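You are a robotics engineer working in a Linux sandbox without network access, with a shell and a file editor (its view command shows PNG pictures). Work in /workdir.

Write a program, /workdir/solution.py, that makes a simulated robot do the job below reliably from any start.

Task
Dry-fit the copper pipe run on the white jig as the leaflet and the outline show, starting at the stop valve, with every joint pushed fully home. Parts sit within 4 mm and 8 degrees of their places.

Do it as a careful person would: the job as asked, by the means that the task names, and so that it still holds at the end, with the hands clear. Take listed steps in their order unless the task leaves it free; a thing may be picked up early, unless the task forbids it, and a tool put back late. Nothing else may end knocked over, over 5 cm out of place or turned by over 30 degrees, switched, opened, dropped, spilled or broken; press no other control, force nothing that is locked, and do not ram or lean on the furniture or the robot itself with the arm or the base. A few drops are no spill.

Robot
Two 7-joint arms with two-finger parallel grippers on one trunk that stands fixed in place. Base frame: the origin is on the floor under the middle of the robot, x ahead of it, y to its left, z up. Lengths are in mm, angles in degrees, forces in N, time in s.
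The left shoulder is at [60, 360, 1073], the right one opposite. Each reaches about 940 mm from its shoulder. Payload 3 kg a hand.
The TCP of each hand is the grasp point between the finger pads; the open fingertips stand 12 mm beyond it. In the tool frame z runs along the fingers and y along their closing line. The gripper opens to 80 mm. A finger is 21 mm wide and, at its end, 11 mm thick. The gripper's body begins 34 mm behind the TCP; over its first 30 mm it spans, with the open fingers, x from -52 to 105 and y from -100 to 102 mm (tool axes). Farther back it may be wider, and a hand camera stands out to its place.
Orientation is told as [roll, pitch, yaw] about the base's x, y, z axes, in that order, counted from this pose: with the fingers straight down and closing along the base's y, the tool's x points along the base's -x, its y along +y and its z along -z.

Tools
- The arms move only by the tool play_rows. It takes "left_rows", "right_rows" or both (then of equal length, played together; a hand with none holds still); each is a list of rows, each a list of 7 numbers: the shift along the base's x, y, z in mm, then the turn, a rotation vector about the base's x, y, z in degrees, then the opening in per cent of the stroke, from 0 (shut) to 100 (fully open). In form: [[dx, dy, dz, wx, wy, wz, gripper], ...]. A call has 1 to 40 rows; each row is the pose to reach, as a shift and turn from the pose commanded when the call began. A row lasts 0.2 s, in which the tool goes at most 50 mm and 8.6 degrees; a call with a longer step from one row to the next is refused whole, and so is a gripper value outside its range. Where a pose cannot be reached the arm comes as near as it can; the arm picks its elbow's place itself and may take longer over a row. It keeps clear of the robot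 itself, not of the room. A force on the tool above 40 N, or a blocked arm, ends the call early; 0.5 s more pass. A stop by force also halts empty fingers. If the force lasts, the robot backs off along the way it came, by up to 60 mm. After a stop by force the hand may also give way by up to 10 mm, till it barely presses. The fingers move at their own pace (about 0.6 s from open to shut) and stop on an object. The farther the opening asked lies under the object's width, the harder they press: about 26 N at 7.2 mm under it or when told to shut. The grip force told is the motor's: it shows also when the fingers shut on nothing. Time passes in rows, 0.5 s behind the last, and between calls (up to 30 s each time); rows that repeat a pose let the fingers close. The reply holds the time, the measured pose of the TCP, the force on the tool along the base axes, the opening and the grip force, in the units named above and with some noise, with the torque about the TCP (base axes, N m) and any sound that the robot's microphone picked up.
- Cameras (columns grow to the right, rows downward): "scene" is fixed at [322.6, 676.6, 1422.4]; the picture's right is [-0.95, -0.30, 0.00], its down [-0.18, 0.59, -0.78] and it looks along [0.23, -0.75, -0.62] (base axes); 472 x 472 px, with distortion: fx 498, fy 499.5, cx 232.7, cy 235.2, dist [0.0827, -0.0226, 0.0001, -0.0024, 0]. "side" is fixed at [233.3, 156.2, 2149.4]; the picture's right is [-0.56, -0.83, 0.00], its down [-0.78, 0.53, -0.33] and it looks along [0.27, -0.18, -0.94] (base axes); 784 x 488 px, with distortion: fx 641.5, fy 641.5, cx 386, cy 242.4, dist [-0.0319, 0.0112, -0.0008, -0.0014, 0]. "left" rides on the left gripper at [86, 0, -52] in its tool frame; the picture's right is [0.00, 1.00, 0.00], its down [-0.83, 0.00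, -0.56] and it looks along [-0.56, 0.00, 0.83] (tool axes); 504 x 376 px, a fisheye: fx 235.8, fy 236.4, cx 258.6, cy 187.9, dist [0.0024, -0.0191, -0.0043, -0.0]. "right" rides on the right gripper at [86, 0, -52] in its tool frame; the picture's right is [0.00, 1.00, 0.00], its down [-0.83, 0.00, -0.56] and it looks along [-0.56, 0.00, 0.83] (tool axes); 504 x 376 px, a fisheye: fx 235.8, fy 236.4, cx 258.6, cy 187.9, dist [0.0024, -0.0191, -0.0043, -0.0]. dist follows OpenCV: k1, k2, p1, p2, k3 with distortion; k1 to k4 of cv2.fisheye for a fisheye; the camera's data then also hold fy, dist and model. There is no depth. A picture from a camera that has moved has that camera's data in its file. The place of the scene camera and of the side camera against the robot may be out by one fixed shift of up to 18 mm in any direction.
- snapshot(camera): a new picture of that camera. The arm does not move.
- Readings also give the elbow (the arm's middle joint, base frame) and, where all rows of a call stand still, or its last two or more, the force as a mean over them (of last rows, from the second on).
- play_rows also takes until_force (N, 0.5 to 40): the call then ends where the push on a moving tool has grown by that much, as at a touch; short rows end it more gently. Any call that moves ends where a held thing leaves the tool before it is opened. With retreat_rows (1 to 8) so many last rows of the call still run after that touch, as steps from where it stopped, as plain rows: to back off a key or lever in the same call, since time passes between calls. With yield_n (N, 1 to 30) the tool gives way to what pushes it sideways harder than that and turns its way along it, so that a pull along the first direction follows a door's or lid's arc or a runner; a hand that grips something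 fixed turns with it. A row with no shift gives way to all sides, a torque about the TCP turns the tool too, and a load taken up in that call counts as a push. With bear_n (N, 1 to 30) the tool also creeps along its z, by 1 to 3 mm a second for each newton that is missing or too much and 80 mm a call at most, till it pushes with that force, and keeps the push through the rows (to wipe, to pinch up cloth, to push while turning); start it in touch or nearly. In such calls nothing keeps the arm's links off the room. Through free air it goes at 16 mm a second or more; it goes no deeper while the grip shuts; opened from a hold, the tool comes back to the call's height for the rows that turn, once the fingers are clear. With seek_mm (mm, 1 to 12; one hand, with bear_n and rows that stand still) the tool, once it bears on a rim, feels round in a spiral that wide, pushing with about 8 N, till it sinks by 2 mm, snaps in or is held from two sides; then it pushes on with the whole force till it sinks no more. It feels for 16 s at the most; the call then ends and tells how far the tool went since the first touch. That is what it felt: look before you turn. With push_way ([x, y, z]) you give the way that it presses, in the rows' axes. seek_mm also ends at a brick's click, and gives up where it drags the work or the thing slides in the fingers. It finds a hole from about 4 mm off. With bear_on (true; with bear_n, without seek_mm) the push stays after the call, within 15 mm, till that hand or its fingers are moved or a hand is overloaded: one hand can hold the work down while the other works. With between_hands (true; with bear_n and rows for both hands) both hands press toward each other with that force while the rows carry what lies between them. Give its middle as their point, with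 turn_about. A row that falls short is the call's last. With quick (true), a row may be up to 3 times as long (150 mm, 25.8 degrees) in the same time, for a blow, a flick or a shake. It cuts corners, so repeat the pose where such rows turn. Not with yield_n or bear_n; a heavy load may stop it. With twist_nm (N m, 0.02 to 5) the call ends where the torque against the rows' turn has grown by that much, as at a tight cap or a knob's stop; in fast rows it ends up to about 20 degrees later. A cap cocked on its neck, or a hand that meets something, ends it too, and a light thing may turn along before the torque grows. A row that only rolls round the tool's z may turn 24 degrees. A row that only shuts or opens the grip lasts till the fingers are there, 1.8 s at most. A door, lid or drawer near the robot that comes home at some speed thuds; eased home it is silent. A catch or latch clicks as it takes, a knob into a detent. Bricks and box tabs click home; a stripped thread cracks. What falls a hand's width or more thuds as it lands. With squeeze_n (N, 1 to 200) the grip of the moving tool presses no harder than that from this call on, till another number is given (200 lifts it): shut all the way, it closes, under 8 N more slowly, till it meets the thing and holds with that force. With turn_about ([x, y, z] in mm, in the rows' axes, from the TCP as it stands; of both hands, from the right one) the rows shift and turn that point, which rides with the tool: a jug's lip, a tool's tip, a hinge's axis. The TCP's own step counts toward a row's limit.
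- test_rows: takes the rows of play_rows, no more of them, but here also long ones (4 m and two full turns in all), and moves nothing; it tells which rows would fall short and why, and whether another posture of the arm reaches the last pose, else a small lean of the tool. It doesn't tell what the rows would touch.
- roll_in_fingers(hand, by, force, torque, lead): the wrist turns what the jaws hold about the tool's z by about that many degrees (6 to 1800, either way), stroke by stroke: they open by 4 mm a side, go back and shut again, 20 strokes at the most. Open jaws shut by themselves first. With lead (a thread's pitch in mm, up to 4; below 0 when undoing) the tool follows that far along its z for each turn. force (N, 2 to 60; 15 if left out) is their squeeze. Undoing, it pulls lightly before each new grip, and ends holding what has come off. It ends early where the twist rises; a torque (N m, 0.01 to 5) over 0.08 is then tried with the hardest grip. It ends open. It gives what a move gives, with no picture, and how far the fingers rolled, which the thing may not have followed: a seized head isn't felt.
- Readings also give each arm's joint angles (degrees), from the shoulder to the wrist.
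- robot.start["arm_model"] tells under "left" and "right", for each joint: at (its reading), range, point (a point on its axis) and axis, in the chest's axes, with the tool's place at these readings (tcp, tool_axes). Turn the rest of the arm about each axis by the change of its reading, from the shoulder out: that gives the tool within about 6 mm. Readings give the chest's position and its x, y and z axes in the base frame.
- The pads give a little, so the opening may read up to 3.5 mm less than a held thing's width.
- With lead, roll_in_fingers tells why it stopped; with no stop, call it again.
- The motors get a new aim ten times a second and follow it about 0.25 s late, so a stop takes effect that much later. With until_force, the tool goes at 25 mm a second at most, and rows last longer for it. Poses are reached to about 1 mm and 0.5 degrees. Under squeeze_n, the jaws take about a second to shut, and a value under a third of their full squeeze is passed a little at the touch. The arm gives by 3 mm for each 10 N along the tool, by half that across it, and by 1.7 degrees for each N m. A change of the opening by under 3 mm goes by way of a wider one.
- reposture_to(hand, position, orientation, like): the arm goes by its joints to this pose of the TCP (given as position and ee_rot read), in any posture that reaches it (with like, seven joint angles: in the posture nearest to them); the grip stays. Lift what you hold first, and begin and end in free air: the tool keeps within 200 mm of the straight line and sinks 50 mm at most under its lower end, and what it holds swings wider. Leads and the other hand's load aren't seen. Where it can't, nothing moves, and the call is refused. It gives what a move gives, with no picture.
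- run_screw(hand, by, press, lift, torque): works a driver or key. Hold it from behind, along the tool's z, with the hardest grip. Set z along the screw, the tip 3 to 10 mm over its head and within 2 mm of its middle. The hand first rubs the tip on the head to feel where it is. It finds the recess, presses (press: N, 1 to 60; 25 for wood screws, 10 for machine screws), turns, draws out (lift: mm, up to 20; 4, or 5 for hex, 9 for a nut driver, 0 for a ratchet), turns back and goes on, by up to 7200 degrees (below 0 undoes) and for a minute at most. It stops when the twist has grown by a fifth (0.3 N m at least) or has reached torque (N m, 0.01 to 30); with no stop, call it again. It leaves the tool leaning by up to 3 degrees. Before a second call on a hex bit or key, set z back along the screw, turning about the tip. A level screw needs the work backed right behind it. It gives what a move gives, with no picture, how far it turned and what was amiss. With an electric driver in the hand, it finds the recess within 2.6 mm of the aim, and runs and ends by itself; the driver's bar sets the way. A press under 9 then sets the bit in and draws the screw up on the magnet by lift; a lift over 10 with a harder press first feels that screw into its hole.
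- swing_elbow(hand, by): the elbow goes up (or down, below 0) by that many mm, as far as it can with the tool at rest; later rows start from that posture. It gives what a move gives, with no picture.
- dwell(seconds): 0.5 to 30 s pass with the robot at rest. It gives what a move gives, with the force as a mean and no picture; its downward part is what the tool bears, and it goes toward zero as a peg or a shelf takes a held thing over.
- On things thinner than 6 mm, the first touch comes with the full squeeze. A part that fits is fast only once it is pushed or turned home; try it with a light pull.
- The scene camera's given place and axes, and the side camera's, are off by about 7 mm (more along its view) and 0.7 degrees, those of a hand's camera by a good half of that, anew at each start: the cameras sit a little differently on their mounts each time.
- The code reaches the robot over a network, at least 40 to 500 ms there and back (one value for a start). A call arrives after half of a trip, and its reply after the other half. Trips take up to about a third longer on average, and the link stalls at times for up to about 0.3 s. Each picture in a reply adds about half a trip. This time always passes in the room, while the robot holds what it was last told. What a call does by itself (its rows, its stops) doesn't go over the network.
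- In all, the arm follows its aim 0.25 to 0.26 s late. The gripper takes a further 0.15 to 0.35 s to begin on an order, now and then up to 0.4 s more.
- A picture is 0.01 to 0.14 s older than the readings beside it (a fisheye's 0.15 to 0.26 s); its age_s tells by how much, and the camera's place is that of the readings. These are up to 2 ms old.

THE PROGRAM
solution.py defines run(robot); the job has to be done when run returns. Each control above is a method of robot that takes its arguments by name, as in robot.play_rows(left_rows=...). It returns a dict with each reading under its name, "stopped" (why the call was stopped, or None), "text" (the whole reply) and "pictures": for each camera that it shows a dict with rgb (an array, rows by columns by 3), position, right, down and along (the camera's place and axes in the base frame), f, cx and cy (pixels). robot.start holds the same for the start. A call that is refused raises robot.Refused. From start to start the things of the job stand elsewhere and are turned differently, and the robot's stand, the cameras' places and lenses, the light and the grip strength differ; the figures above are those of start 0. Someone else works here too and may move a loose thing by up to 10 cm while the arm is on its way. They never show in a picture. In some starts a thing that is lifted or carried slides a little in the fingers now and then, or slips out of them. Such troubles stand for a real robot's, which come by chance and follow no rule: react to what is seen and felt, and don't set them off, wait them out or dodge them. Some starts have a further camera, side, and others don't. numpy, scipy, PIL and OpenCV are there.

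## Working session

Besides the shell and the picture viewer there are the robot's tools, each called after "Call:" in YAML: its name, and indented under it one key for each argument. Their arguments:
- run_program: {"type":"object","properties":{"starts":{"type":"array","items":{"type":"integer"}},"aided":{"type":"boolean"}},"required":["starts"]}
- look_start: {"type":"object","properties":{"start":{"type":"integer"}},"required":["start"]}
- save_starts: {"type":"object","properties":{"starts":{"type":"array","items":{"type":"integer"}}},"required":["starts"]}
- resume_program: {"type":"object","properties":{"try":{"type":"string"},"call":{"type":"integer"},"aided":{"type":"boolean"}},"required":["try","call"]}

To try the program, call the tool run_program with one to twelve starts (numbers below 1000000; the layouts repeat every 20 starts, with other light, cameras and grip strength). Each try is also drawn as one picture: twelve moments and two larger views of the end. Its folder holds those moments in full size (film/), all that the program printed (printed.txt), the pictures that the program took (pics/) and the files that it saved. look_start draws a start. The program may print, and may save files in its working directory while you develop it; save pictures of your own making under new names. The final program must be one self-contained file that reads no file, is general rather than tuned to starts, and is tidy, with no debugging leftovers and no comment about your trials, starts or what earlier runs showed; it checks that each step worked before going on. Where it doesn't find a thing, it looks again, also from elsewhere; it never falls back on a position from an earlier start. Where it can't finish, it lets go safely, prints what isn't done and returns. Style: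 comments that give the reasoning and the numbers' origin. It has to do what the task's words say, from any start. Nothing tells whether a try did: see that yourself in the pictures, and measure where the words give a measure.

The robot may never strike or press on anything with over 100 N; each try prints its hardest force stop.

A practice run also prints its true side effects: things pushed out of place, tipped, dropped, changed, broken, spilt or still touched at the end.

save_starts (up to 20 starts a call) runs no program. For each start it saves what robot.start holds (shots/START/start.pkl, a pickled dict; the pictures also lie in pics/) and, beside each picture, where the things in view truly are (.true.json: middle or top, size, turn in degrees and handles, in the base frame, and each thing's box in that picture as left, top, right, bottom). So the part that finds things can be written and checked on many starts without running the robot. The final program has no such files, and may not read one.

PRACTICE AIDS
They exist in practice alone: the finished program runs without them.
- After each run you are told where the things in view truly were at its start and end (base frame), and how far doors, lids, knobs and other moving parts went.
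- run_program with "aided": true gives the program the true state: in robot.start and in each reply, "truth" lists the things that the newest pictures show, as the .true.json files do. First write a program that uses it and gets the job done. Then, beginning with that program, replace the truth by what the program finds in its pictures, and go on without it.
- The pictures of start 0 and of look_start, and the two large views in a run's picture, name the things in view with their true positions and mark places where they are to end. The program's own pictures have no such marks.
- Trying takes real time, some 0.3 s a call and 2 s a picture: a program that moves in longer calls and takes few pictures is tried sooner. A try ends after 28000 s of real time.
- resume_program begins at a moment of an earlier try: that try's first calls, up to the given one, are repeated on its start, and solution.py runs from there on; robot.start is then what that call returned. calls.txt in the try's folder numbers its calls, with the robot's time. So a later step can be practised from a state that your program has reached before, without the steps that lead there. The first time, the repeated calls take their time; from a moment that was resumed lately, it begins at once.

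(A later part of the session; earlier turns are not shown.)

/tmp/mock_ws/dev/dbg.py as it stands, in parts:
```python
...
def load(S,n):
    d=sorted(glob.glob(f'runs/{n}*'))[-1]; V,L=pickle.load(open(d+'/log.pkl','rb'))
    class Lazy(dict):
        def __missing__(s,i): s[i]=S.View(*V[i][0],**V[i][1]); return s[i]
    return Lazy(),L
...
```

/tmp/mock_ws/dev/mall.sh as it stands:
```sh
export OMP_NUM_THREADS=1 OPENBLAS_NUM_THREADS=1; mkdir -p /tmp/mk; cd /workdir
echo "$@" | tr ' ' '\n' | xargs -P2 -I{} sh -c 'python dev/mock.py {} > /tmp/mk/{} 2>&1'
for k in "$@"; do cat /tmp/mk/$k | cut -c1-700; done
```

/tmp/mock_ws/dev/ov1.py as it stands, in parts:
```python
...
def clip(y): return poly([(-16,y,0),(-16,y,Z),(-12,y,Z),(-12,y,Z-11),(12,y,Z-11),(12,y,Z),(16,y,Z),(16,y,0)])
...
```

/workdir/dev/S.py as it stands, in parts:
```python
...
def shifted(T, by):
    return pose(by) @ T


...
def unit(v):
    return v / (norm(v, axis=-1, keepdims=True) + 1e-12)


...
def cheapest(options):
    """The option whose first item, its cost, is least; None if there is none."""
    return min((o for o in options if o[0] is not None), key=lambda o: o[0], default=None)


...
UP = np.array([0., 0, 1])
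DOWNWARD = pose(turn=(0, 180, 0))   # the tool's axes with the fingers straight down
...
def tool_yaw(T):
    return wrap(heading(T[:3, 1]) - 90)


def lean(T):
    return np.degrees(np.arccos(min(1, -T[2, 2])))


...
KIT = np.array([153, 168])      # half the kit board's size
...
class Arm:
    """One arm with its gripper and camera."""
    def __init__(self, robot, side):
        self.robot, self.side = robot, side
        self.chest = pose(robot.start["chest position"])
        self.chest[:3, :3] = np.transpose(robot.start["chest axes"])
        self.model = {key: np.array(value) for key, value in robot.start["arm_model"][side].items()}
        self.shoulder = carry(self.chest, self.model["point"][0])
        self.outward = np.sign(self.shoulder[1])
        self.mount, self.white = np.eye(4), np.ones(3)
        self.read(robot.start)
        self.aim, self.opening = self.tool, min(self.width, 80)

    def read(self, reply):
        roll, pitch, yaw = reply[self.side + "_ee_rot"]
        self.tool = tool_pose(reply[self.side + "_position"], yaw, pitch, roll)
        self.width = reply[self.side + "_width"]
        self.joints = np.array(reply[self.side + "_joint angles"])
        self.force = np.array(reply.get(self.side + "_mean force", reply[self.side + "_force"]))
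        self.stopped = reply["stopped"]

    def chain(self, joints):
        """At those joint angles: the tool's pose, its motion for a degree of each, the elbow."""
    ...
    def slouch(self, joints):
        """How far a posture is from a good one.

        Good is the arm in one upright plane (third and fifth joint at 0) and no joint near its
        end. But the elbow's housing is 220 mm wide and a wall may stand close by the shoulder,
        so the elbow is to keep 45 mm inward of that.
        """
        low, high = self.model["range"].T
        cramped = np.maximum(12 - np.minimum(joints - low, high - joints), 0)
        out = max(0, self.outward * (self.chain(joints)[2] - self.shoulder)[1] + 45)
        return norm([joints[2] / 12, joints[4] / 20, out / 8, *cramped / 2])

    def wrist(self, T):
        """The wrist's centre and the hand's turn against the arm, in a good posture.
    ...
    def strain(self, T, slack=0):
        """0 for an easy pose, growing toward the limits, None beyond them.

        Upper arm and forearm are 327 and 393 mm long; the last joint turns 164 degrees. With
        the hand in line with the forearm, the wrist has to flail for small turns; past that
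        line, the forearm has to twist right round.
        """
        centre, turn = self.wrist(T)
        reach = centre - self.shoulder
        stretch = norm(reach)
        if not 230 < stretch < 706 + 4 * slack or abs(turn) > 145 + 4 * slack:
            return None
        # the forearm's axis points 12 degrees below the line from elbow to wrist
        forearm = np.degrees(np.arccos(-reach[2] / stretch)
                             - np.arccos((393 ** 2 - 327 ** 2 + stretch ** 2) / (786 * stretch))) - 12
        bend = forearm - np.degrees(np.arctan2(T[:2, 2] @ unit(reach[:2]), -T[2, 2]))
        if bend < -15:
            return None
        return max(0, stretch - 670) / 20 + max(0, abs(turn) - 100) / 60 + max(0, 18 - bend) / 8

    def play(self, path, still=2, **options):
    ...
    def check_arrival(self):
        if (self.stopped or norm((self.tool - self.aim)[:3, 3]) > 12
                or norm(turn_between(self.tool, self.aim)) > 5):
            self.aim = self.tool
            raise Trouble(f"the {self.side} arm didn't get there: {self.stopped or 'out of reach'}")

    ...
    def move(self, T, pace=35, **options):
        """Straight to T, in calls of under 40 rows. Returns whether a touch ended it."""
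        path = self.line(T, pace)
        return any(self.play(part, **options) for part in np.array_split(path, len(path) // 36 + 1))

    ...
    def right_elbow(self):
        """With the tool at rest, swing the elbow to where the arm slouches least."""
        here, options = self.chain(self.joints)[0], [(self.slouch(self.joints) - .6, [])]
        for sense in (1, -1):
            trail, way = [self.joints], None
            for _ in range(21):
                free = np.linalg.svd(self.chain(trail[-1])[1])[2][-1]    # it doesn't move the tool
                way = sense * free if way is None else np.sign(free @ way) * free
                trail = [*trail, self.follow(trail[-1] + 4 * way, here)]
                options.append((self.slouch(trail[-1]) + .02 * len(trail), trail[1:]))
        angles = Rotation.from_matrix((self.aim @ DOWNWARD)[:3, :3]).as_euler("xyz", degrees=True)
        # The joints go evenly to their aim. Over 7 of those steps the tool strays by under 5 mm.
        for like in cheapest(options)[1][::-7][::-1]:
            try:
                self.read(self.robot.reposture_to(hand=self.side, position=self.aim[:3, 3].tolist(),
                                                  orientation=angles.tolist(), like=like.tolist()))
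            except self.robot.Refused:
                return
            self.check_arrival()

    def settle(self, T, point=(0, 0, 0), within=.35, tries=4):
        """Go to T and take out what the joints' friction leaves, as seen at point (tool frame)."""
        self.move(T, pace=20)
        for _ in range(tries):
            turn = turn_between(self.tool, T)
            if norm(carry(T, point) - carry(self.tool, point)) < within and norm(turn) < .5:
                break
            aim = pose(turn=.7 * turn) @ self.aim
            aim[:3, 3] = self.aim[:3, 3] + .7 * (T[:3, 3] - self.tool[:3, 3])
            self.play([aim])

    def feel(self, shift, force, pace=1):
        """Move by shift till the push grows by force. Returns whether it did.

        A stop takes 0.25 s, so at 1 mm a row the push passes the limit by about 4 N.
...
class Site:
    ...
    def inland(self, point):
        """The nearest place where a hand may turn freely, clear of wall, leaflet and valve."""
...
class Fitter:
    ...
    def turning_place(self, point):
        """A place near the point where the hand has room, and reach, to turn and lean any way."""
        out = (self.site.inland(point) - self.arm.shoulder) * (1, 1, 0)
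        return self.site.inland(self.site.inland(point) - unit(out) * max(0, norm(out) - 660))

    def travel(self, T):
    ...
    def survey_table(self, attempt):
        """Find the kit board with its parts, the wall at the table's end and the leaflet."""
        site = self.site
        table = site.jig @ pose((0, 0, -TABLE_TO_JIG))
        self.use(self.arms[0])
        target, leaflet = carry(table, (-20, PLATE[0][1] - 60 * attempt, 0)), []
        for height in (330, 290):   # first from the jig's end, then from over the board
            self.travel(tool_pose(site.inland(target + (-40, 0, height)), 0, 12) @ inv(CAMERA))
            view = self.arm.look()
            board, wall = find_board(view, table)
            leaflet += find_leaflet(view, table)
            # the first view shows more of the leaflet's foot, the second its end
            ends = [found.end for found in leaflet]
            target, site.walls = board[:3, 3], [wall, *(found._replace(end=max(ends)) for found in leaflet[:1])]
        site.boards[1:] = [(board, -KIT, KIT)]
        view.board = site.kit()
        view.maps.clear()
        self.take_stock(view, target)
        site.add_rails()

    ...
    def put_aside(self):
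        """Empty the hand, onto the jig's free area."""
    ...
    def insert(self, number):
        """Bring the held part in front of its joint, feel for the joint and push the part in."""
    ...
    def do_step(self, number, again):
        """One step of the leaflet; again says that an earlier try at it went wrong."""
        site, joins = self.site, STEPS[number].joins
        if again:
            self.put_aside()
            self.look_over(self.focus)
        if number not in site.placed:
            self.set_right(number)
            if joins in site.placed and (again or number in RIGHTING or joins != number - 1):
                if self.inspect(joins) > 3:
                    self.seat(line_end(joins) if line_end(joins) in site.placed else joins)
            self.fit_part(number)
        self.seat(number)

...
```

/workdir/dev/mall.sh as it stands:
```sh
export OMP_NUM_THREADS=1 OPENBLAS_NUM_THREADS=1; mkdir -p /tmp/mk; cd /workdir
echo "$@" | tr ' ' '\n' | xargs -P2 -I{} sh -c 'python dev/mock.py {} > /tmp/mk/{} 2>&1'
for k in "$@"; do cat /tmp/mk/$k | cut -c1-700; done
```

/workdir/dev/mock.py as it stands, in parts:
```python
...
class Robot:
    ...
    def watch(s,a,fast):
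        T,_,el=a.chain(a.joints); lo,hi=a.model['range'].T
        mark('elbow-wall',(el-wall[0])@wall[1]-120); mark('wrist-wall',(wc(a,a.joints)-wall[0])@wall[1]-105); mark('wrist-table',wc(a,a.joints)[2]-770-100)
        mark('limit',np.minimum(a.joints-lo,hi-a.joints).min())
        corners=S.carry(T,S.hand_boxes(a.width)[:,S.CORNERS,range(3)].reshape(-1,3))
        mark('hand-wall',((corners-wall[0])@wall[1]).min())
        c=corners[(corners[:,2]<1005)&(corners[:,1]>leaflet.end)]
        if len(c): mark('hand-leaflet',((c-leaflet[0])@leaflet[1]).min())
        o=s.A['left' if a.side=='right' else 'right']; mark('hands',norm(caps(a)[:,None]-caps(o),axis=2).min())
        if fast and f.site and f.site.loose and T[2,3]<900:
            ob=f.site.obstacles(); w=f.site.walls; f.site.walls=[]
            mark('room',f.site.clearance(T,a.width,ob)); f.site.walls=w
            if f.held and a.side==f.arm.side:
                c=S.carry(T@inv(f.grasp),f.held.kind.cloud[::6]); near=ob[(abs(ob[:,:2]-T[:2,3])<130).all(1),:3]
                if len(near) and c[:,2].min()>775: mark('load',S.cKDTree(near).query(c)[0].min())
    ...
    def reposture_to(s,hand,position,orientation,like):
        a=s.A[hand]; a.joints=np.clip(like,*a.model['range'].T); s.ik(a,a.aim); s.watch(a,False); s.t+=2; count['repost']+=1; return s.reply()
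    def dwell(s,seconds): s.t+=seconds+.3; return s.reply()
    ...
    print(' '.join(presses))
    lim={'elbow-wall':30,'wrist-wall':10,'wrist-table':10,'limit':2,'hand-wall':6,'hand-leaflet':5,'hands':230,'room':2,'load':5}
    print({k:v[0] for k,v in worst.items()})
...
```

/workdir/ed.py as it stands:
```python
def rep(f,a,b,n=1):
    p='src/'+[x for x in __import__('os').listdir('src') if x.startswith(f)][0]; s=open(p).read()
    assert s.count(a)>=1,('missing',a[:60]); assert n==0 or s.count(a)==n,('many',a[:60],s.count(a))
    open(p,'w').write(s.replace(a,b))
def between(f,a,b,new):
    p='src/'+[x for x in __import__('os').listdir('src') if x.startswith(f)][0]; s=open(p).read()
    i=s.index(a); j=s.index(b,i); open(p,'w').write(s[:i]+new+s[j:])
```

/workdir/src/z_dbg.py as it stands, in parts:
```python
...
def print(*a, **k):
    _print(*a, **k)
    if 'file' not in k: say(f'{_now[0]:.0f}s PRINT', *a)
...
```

```bash
cd /workdir; grep -n "" /tmp/mk/d18 | cut -c1-190 | sed -n 20,90p; grep -h "elbow r" runs/02[7-9]*/trace.txt runs/03*/trace.txt | wc -l; cat mk.sh
```

```text
20:15 p ['fit_part', 'pick', 'travel', 'sweep'] [ 426 -392  830    0    3    2] [ 12   3 -17 160   2  20  -8] 6.1 0.0
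21:15 p ['insert', 'check_hold', 'travel', 'sweep'] [378 -64 819   0   0 180] [  21   13   20  149  -13   19 -127] 1.8 0.0
22:15 r ['insert', 'check_hold', 'travel', 'sweep'] [378 -64 819   0   0 180] [  23   13   17  149  -12   19 -129] 1.6 0.0
23:15 r ['insert', 'check_hold', 'travel', 'sweep'] [378 -64 819   0   0 180] [  42   12    1  150   -1   18 -137] 0.1 0.0
24:15 p ['inspect', 'look_at', 'travel', 'sweep'] [402 -20 879   0   0 150] [  47    8   -2  141    1   31 -106] 0.2 0.0
25:15 p ['inspect', 'look_at', 'travel', 'sweep'] [402 -20 879   0  15 150] [ 54   8  -8 142 -28  30 -79] 1.6 0.0
26:15 p ['do_step', 'press', 'travel', 'sweep'] [402 -20 879   0   0 150] [  47    8   -2  141    1   31 -106] 0.2 0.0
27:15 p ['do_step', 'press', 'travel', 'sweep'] [382 -57 816   0   0 180] [  42   13    1  148   -1   19 -136] 0.1 0.0
28:15 p ['do_step', 'press', 'travel', 'sweep'] [ 382  -57  816    8    0 -180] [  48   14   -4  144  -10   27 -126] 0.6 0.0
29:16 p ['measure', 'look_at', 'travel', 'sweep'] [390 -59 814   0   0 180] [  42   14    1  147   -1   19 -137] 0.1 0.0
30:16 p ['measure', 'look_at', 'travel', 'sweep'] [ 398 -294  843    0    0  159] [  24   -3  -14  166   -3   17 -146] 5.3 0.2
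31:16 r ['measure', 'look_at', 'travel', 'sweep'] [ 398 -294  843    0    0  159] [  11   -3    0  166    0   17 -148] 4.6 0.2
32:16 r ['measure', 'look_at', 'travel', 'sweep'] [ 398 -294  843    0    0  159] [  -8   -3   20  166    4   17 -151] 4.1 0.2
33:16 p ['measure', 'look_at', 'travel', 'sweep'] [ 400 -361  851    0    0  153] [ -13   -6   14  167    5   19 -156] 5.3 0.1
34:16 p ['measure', 'look_at', 'travel', 'sweep'] [ 402 -395  855    0    0  150] [ -16   -6   11  166    4   20 -158] 5.8 0.2
35:16 r ['measure', 'look_at', 'travel', 'sweep'] [ 402 -395  855    0    0  150] [ -24   -7   20  166    7   20 -160] 5.3 0.2
36:16 r ['measure', 'look_at', 'travel', 'sweep'] [ 402 -395  855    0    0  150] [ -41   -8   39  166   14   20 -166] 4.6 0.2
37:16 p ['measure', 'look_at', 'travel', 'sweep'] [ 402 -413  855    0    0  150] [ -43   -7   38  166   13   20 -168] 4.9 0.2
38:16 p ['measure', 'look_at', 'travel', 'sweep'] [ 402 -395  855    0    0  150] [ -41   -8   39  166   14   20 -166] 4.6 0.2
39:16 p ['measure', 'look_at', 'travel', 'sweep'] [ 377 -395  844    0    0  102] [ -46   -9   46  170   22   18 -123] 5.7 0.2
40:16 p ['measure', 'look_at', 'travel', 'sweep'] [ 360 -395  836    0    0   67] [-49 -10  52 172  30  16 -94] 6.8 None
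41:16 p ['measure', 'look_at', 'travel', 'sweep'] [ 357 -395  835    0    0   60] [-50 -10  53 173  31  16 -88] 7.1 None
42:16 p ['measure', 'look_at', 'travel', 'sweep'] [ 357 -401  835    0   15   60] [-69 -16  74 170   7  23 -63] 7.2 0.0
43:16 r ['measure', 'look_at', 'travel', 'sweep'] [ 357 -401  835    0   15   60] [-63 -12  64 170  -6  23 -54] 6.5 0.0
44:16 r ['measure', 'look_at', 'travel', 'sweep'] [ 357 -401  835    0   15   60] [-48  -8  46 169 -19  25 -46] 5.6 0.0
45:16 p ['fit_part', 'pick', 'travel', 'sweep'] [ 357 -395  835    0    0   60] [-30  -8  28 174  16  14 -77] 7.1 None
46:16 p ['fit_part', 'pick', 'travel', 'sweep'] [ 391 -395  827    0    0  -61] [-52  -1  47 168   3  13  53] 7.7 0.6
47:16 p ['fit_part', 'pick', 'travel', 'sweep'] [ 398 -395  825    0    0  -88] [-53   1  46 166  -3  13  84] 8.6 1.1
48:16 r ['fit_part', 'pick', 'travel', 'sweep'] [ 398 -395  825    0    0  -88] [-45   1  38 166  -2  13  84] 8.2 1.1
49:16 r ['fit_part', 'pick', 'travel', 'sweep'] [ 398 -395  825    0    0  -88] [-25   1  18 166  -1  13  83] 7.4 1.1
50:16 r ['fit_part', 'pick', 'travel', 'sweep'] [ 398 -395  825    0    0  -88] [ -5   1  -1 166   0  13  82] 7.1 1.1
51:16 p ['fit_part', 'pick', 'travel', 'sweep'] [ 398 -427  825    0  -11  -88] [ -7   2  -8 164 -42  15 114] 9.4 1.5
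52:16 p ['fit_part', 'pick', 'travel', 'sweep'] [ 399 -443  825   -2  -13  -87] [ 11   2 -26 163 -44  18 114] 9.4 1.4
53:16 r ['fit_part', 'pick', 'travel', 'sweep'] [ 398 -442  825    0  -16  -88] [ 53   5 -67 163 -47  15 119] 10.2 1.8
54:16 r ['fit_part', 'pick', 'travel', 'sweep'] [ 398 -442  825    0  -16  -88] [ 55   5 -70 163 -46  15 119] 10.1 1.8
55:16 r ['fit_part', 'pick', 'travel', 'sweep'] [ 398 -442  825    0  -16  -88] [ 71  11 -81 166 -26  10 104] 7.1 1.8
56:16 p ['fit_part', 'lay_down', 'travel', 'sweep'] [ 399 -395  814    0  -16  -88] [ 73  13 -73 166 -20  11 109] 6.5 None
57:16 p ['fit_part', 'lay_down', 'travel', 'sweep'] [422  48 814   0   0  90] [ 26  27  21 127 -19  29 -28] 2.0 0.0
58:16 r ['fit_part', 'lay_down', 'travel', 'sweep'] [422  48 814   0   0  90] [ 33  26  14 128 -13  28 -32] 1.4 0.0
59:16 r ['fit_part', 'lay_down', 'travel', 'sweep'] [422  48 814   0   0  90] [ 49  25  -1 128   1  27 -42] 0.1 0.0
60:16 p ['measure', 'look_at', 'travel', 'sweep'] [345 134 853   0   0  90] [ 59  23   1 123  -1  34 -29] 0.1 0.0
61:16 p ['measure', 'look_at', 'travel', 'sweep'] [499 133 853   0   0  90] [ 49  35  -1 102   1  43 -42] 0.1 0.0
62:16 p ['fit_part', 'pick', 'travel', 'sweep'] [419  48 823   0   0 180] [  32   24   16  128  -13   29 -122] 1.5 0.0
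63:16 r ['fit_part', 'pick', 'travel', 'sweep'] [419  48 823   0   0 180] [  48   23    0  128    0   28 -131] 0.0 0.0
64:16 p ['insert', 'check_hold', 'travel', 'sweep'] [384 -64 815   0   0 180] [  43   13   -1  149    1   18 -138] 0.1 0.0
65:16 p ['inspect', 'look_at', 'travel', 'sweep'] [ 333  -64  900    0    0 -180] [  46   -6    2  156    0   31 -133] 1.1 0.0
66:16 p ['do_step', 'press', 'travel', 'sweep'] [ 378  -57  816    8    0 -180] [  45   14   -1  145  -12   27 -125] 0.6 0.0
67:The run is fitted and checked.
683
#!/bin/bash
# mk.sh [debug dict | final]
cd /workdir; cat src/[a-y]_*.py > dev/S.py
if [ "$1" = final ]; then cp dev/S.py solution.py; else (cat dev/S.py; echo; echo "DEBUG = dict(${1:-})"; cat src/z_dbg.py ${2:-}) > solution.py; fi
python -c "import solution"
```

```bash
cd /workdir; cat > /tmp/e5.py <<'EOF'
from ed import *
rep('e', '''        self.outward = np.sign(self.shoulder[1])
''', '''        self.outward = np.sign(self.shoulder[1])
        self.elbow_room = 175   # from the shoulder to a wall beside it: the least there may be, till it is seen
''')
rep('e', '''        end. But the elbow's housing is 220 mm wide and a wall may stand close by the shoulder,
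        so the elbow is to keep 45 mm inward of that.
''', '''        end. But the elbow's housing reaches 110 mm to the side and drifts on the way, so the
        elbow is to keep 210 mm from the wall.
''')
rep('e', "(self.chain(joints)[2] - self.shoulder)[1] + 45)", "(self.chain(joints)[2] - self.shoulder)[1] + 210 - self.elbow_room)")
rep('e', '''        return max(0, stretch - 670) / 20 + max(0, abs(turn) - 100) / 60 + max(0, 18 - bend) / 8
''', '''        return (max(0, stretch - 670, 280 - stretch) / 20 + max(0, abs(turn) - 100) / 60
                + max(0, 18 - bend) / 8)
''')
between('e', '''        angles = Rotation.from_matrix((self.aim @ DOWNWARD)''', '    def settle(self', '''        # The joints go evenly to their aim. Over 7 of those steps the tool strays by under 5 mm.
        with suppress(self.robot.Refused):
            for like in cheapest(options)[1][::-7][::-1]:
                self.reposture(self.aim, like)

    def reposture(self, T, like):
        angles = Rotation.from_matrix((T @ DOWNWARD)[:3, :3]).as_euler("xyz", degrees=True)
        self.read(self.robot.reposture_to(hand=self.side, position=T[:3, 3].tolist(),
                                          orientation=angles.tolist(), like=like.tolist()))
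        self.aim = T
        self.check_arrival()

    def untwist(self):
        """A limb that has twisted past a quarter turn only gets back by a swing through free air."""
        if abs(self.joints[[2, 4]]).max() > 100:
            with suppress(Trouble):
                self.move(shifted(self.aim, 150 * UP))
            # a good posture with the hand upright, 400 mm ahead of the shoulder and 230 inward
            like = np.array([-30 * self.outward, -5, 0, 127, 0, 58, -30 * self.outward])
            with suppress(self.robot.Refused):
                self.reposture(self.chain(like)[0], like)

''')
rep('h', '''        return self.site.inland(self.site.inland(point) - unit(out) * max(0, norm(out) - 660))
''', '''        return self.site.inland(self.site.inland(point) + unit(out) * (np.clip(norm(out), 400, 660) - norm(out)))
''')
rep('h', '''        site.boards[1:] = [(board, -KIT, KIT)]
''', '''        site.boards[1:] = [(board, -KIT, KIT)]
        self.arm.elbow_room = (self.arm.shoulder - wall.point) @ wall.normal
''')
rep('h', '''        if again:
            self.put_aside()
''', '''        if again:
            self.arm.untwist()
            self.put_aside()
''')
EOF
PYTHONPATH=$PYTHONPATH:/workdir python /tmp/e5.py; ./mk.sh; sed -i "s/        mark('limit',/        mark('twist',100-abs(a.joints[[2,4]]).max()); mark('limit',/; s/lim={'elbow-wall'/lim={'twist':20,'elbow-wall'/; s/a=s.A\[hand\]; a.joints=np.clip/a=s.A[hand]; a.aim=S.tool_pose(position,*orientation[::-1]); a.joints=np.clip/" dev/mock.py
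python - <<'EOF'
import sys; sys.path.insert(0,'dev')
import S,pickle,numpy as np
class R: start=pickle.load(open('shots/0/start.pkl','rb'))
for s in ('right','left'):
    a=S.Arm(R,s); like=np.array([-30*a.outward,-5,0,127,0,58,-30*a.outward]); T,_,el=a.chain(like); print(T[:3,3].round(),S.lean(T),S.tool_yaw(T),el.round(),a.wrist(T),a.strain(T),a.slouch(like))
EOF
bash dev/mall.sh 11 18 4 10 1 15 | grep -v "^[0-9]*:[0-9-]*[lr]("
```

```text
[ 504. -104. 1055.] 0.003955986885424327 0.015958208363144877 [ 107. -333. 1395.] (array([ 427.32420816, -147.7717836 , 1261.49916946]), np.float64(-74.997277511607)) 0.0 0.9658361500265755
[ 503.  616. 1054.] 0.006147918033187215 0.012875395172670778 [ 107.  388. 1395.] (array([ 426.99435093,  572.24796033, 1261.46231533]), np.float64(14.994722043566298)) 0.0 7.797074496173273
== 11 (512, 111)
The run is fitted and checked.
2r 3l 4r 5r 6r> 6l 7r 8r 9r 10r 11r> 11r 12r 13r> 13r 14r> 14l 15r 16r> 16l | sim 3067s cpu 110 {'repost': 159, 'look': 122} {'viewpoint': 13, 'plan': 46, 'press': 10}
{'elbow-wall': 3, 'wrist-wall': -38, 'wrist-table': 81, 'twist': 42, 'limit': 3, 'hand-wall': -10, 'hands': 258, 'hand-leaflet': 6, 'room': 8, 'load': 16}
  !! elbow-wall (3, '', ['persist', 'survey_jig', 'use', 'sweep'])
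  !! wrist-wall (-38, 16, ['take', 'settle', 'move', '<genexpr>'])
  !! hand-wall (-10, '', ['persist', 'survey_jig', 'travel', 'sweep'])
== 18 (512, 161)
The run is fitted and checked.
2r 3r 4r 5l 6l 7r 8r 9r 10r 11l 12r 13r> 13r 14r> 14r 15r 16r> 16r | sim 2965s cpu 105 {'repost': 163, 'look': 116} {'viewpoint': 13, 'plan': 42, 'press': 10}
{'elbow-wall': 24, 'wrist-wall': 2, 'wrist-table': 84, 'twist': 19, 'limit': 1, 'hand-wall': 6, 'hands': 258, 'hand-leaflet': 8, 'room': 8, 'load': 16}
  !! elbow-wall (24, '', ['persist', 'survey_jig', 'use', 'sweep'])
  !! wrist-wall (2, 16, ['fit_part', 'pick', 'travel', 'sweep'])
  !! twist (19, 16, ['pick', 'travel', 'sweep', 'right_elbow'])
  !! limit (1, 16, ['fit_part', 'pick', 'travel', 'sweep'])
== 4 (512, 111)
The run is fitted and checked.
2r 3l 4r 5r 6l 7l 8r 9r 10r 11r 12r 13r> 13r 14r> 14l 15r 16r> 16l | sim 3027s cpu 106 {'repost': 164, 'look': 116} {'viewpoint': 13, 'plan': 44, 'press': 10}
{'elbow-wall': 39, 'wrist-wall': 15, 'wrist-table': 95, 'twist': 52, 'limit': 3, 'hand-wall': 9, 'hand-leaflet': 8, 'hands': 272, 'room': 8, 'load': 13}
== 10 (512, 61)
The run is fitted and checked.
2r 3l 4r 5r 6r 7r 8r 9r 10r 11r 12r 13r> 13r 14r> 14l 15r 16r> 16l | sim 2954s cpu 103 {'repost': 149, 'look': 116} {'viewpoint': 13, 'plan': 40, 'press': 10}
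{'elbow-wall': 53, 'wrist-wall': 6, 'wrist-table': 92, 'twist': 43, 'limit': 9, 'hand-wall': 6, 'hands': 288, 'hand-leaflet': 7, 'room': 8, 'load': 11}
  !! wrist-wall (6, 14, ['take', 'settle', 'move', '<genexpr>'])
== 1 (662, 61)
The run is fitted and checked.
2r 3r 4r 5r 6r 7r 8r 9r 10r 11r> 11r 12r 13r> 13l 14r> 14r 15r 16r> 16r | sim 2968s cpu 100 {'repost': 145, 'look': 119} {'viewpoint': 11, 'plan': 40, 'press': 13}
{'elbow-wall': 77, 'wrist-wall': 11, 'wrist-table': 66, 'twist': 48, 'limit': 12, 'hand-wall': 15, 'hands': 394, 'hand-leaflet': 8, 'room': 8, 'load': 17}
== 15 (562, 161)
The run is fitted and checked.
2r 3r 4r 5r 6l 7l 8r 9r 10r 11r 12r 13r> 13l 14r> 14r 15r 16r> 16r | sim 2936s cpu 101 {'repost': 143, 'look': 116} {'viewpoint': 13, 'plan': 40, 'press': 11}
{'elbow-wall': 36, 'wrist-wall': 13, 'wrist-table': 71, 'twist': 51, 'limit': 12, 'hand-wall': 2, 'hand-leaflet': 8, 'hands': 312, 'room': 8, 'load': 13}
  !! hand-wall (2, '', ['persist', 'survey_jig', 'use', 'sweep'])
```

```bash
cd /workdir; ls; wc -l src/*.py; cat mk.sh; ls runs | tail -20
```

```text
dev
ed.py
mk.sh
pics
pr.sh
runs
shots
solution.py
src
src_bak1
src_bak2
src_bak3
src_bak4
src_bak5
start0
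trace.txt
truth_tab.py
v
   115 src/a_head.py
   134 src/b_parts.py
   301 src/c_see.py
   183 src/d_jig.py
   264 src/e_arm.py
   211 src/f_site.py
    75 src/g_plan.py
   843 src/h_job.py
   102 src/z_dbg.py
  2228 total
#!/bin/bash
# mk.sh [debug dict | final]
cd /workdir; cat src/[a-y]_*.py > dev/S.py
if [ "$1" = final ]; then cp dev/S.py solution.py; else (cat dev/S.py; echo; echo "DEBUG = dict(${1:-})"; cat src/z_dbg.py ${2:-}) > solution.py; fi
python -c "import solution"
028_start0
029_start1
029_start2
029_start5
029_start6
029_start7
029_start8
030_start5
031_start11
031_start13
031_start16
031_start9
032_start11
033_start13
034_start3
035_start3
036_start10
036_start12
036_start13
036_start4
```

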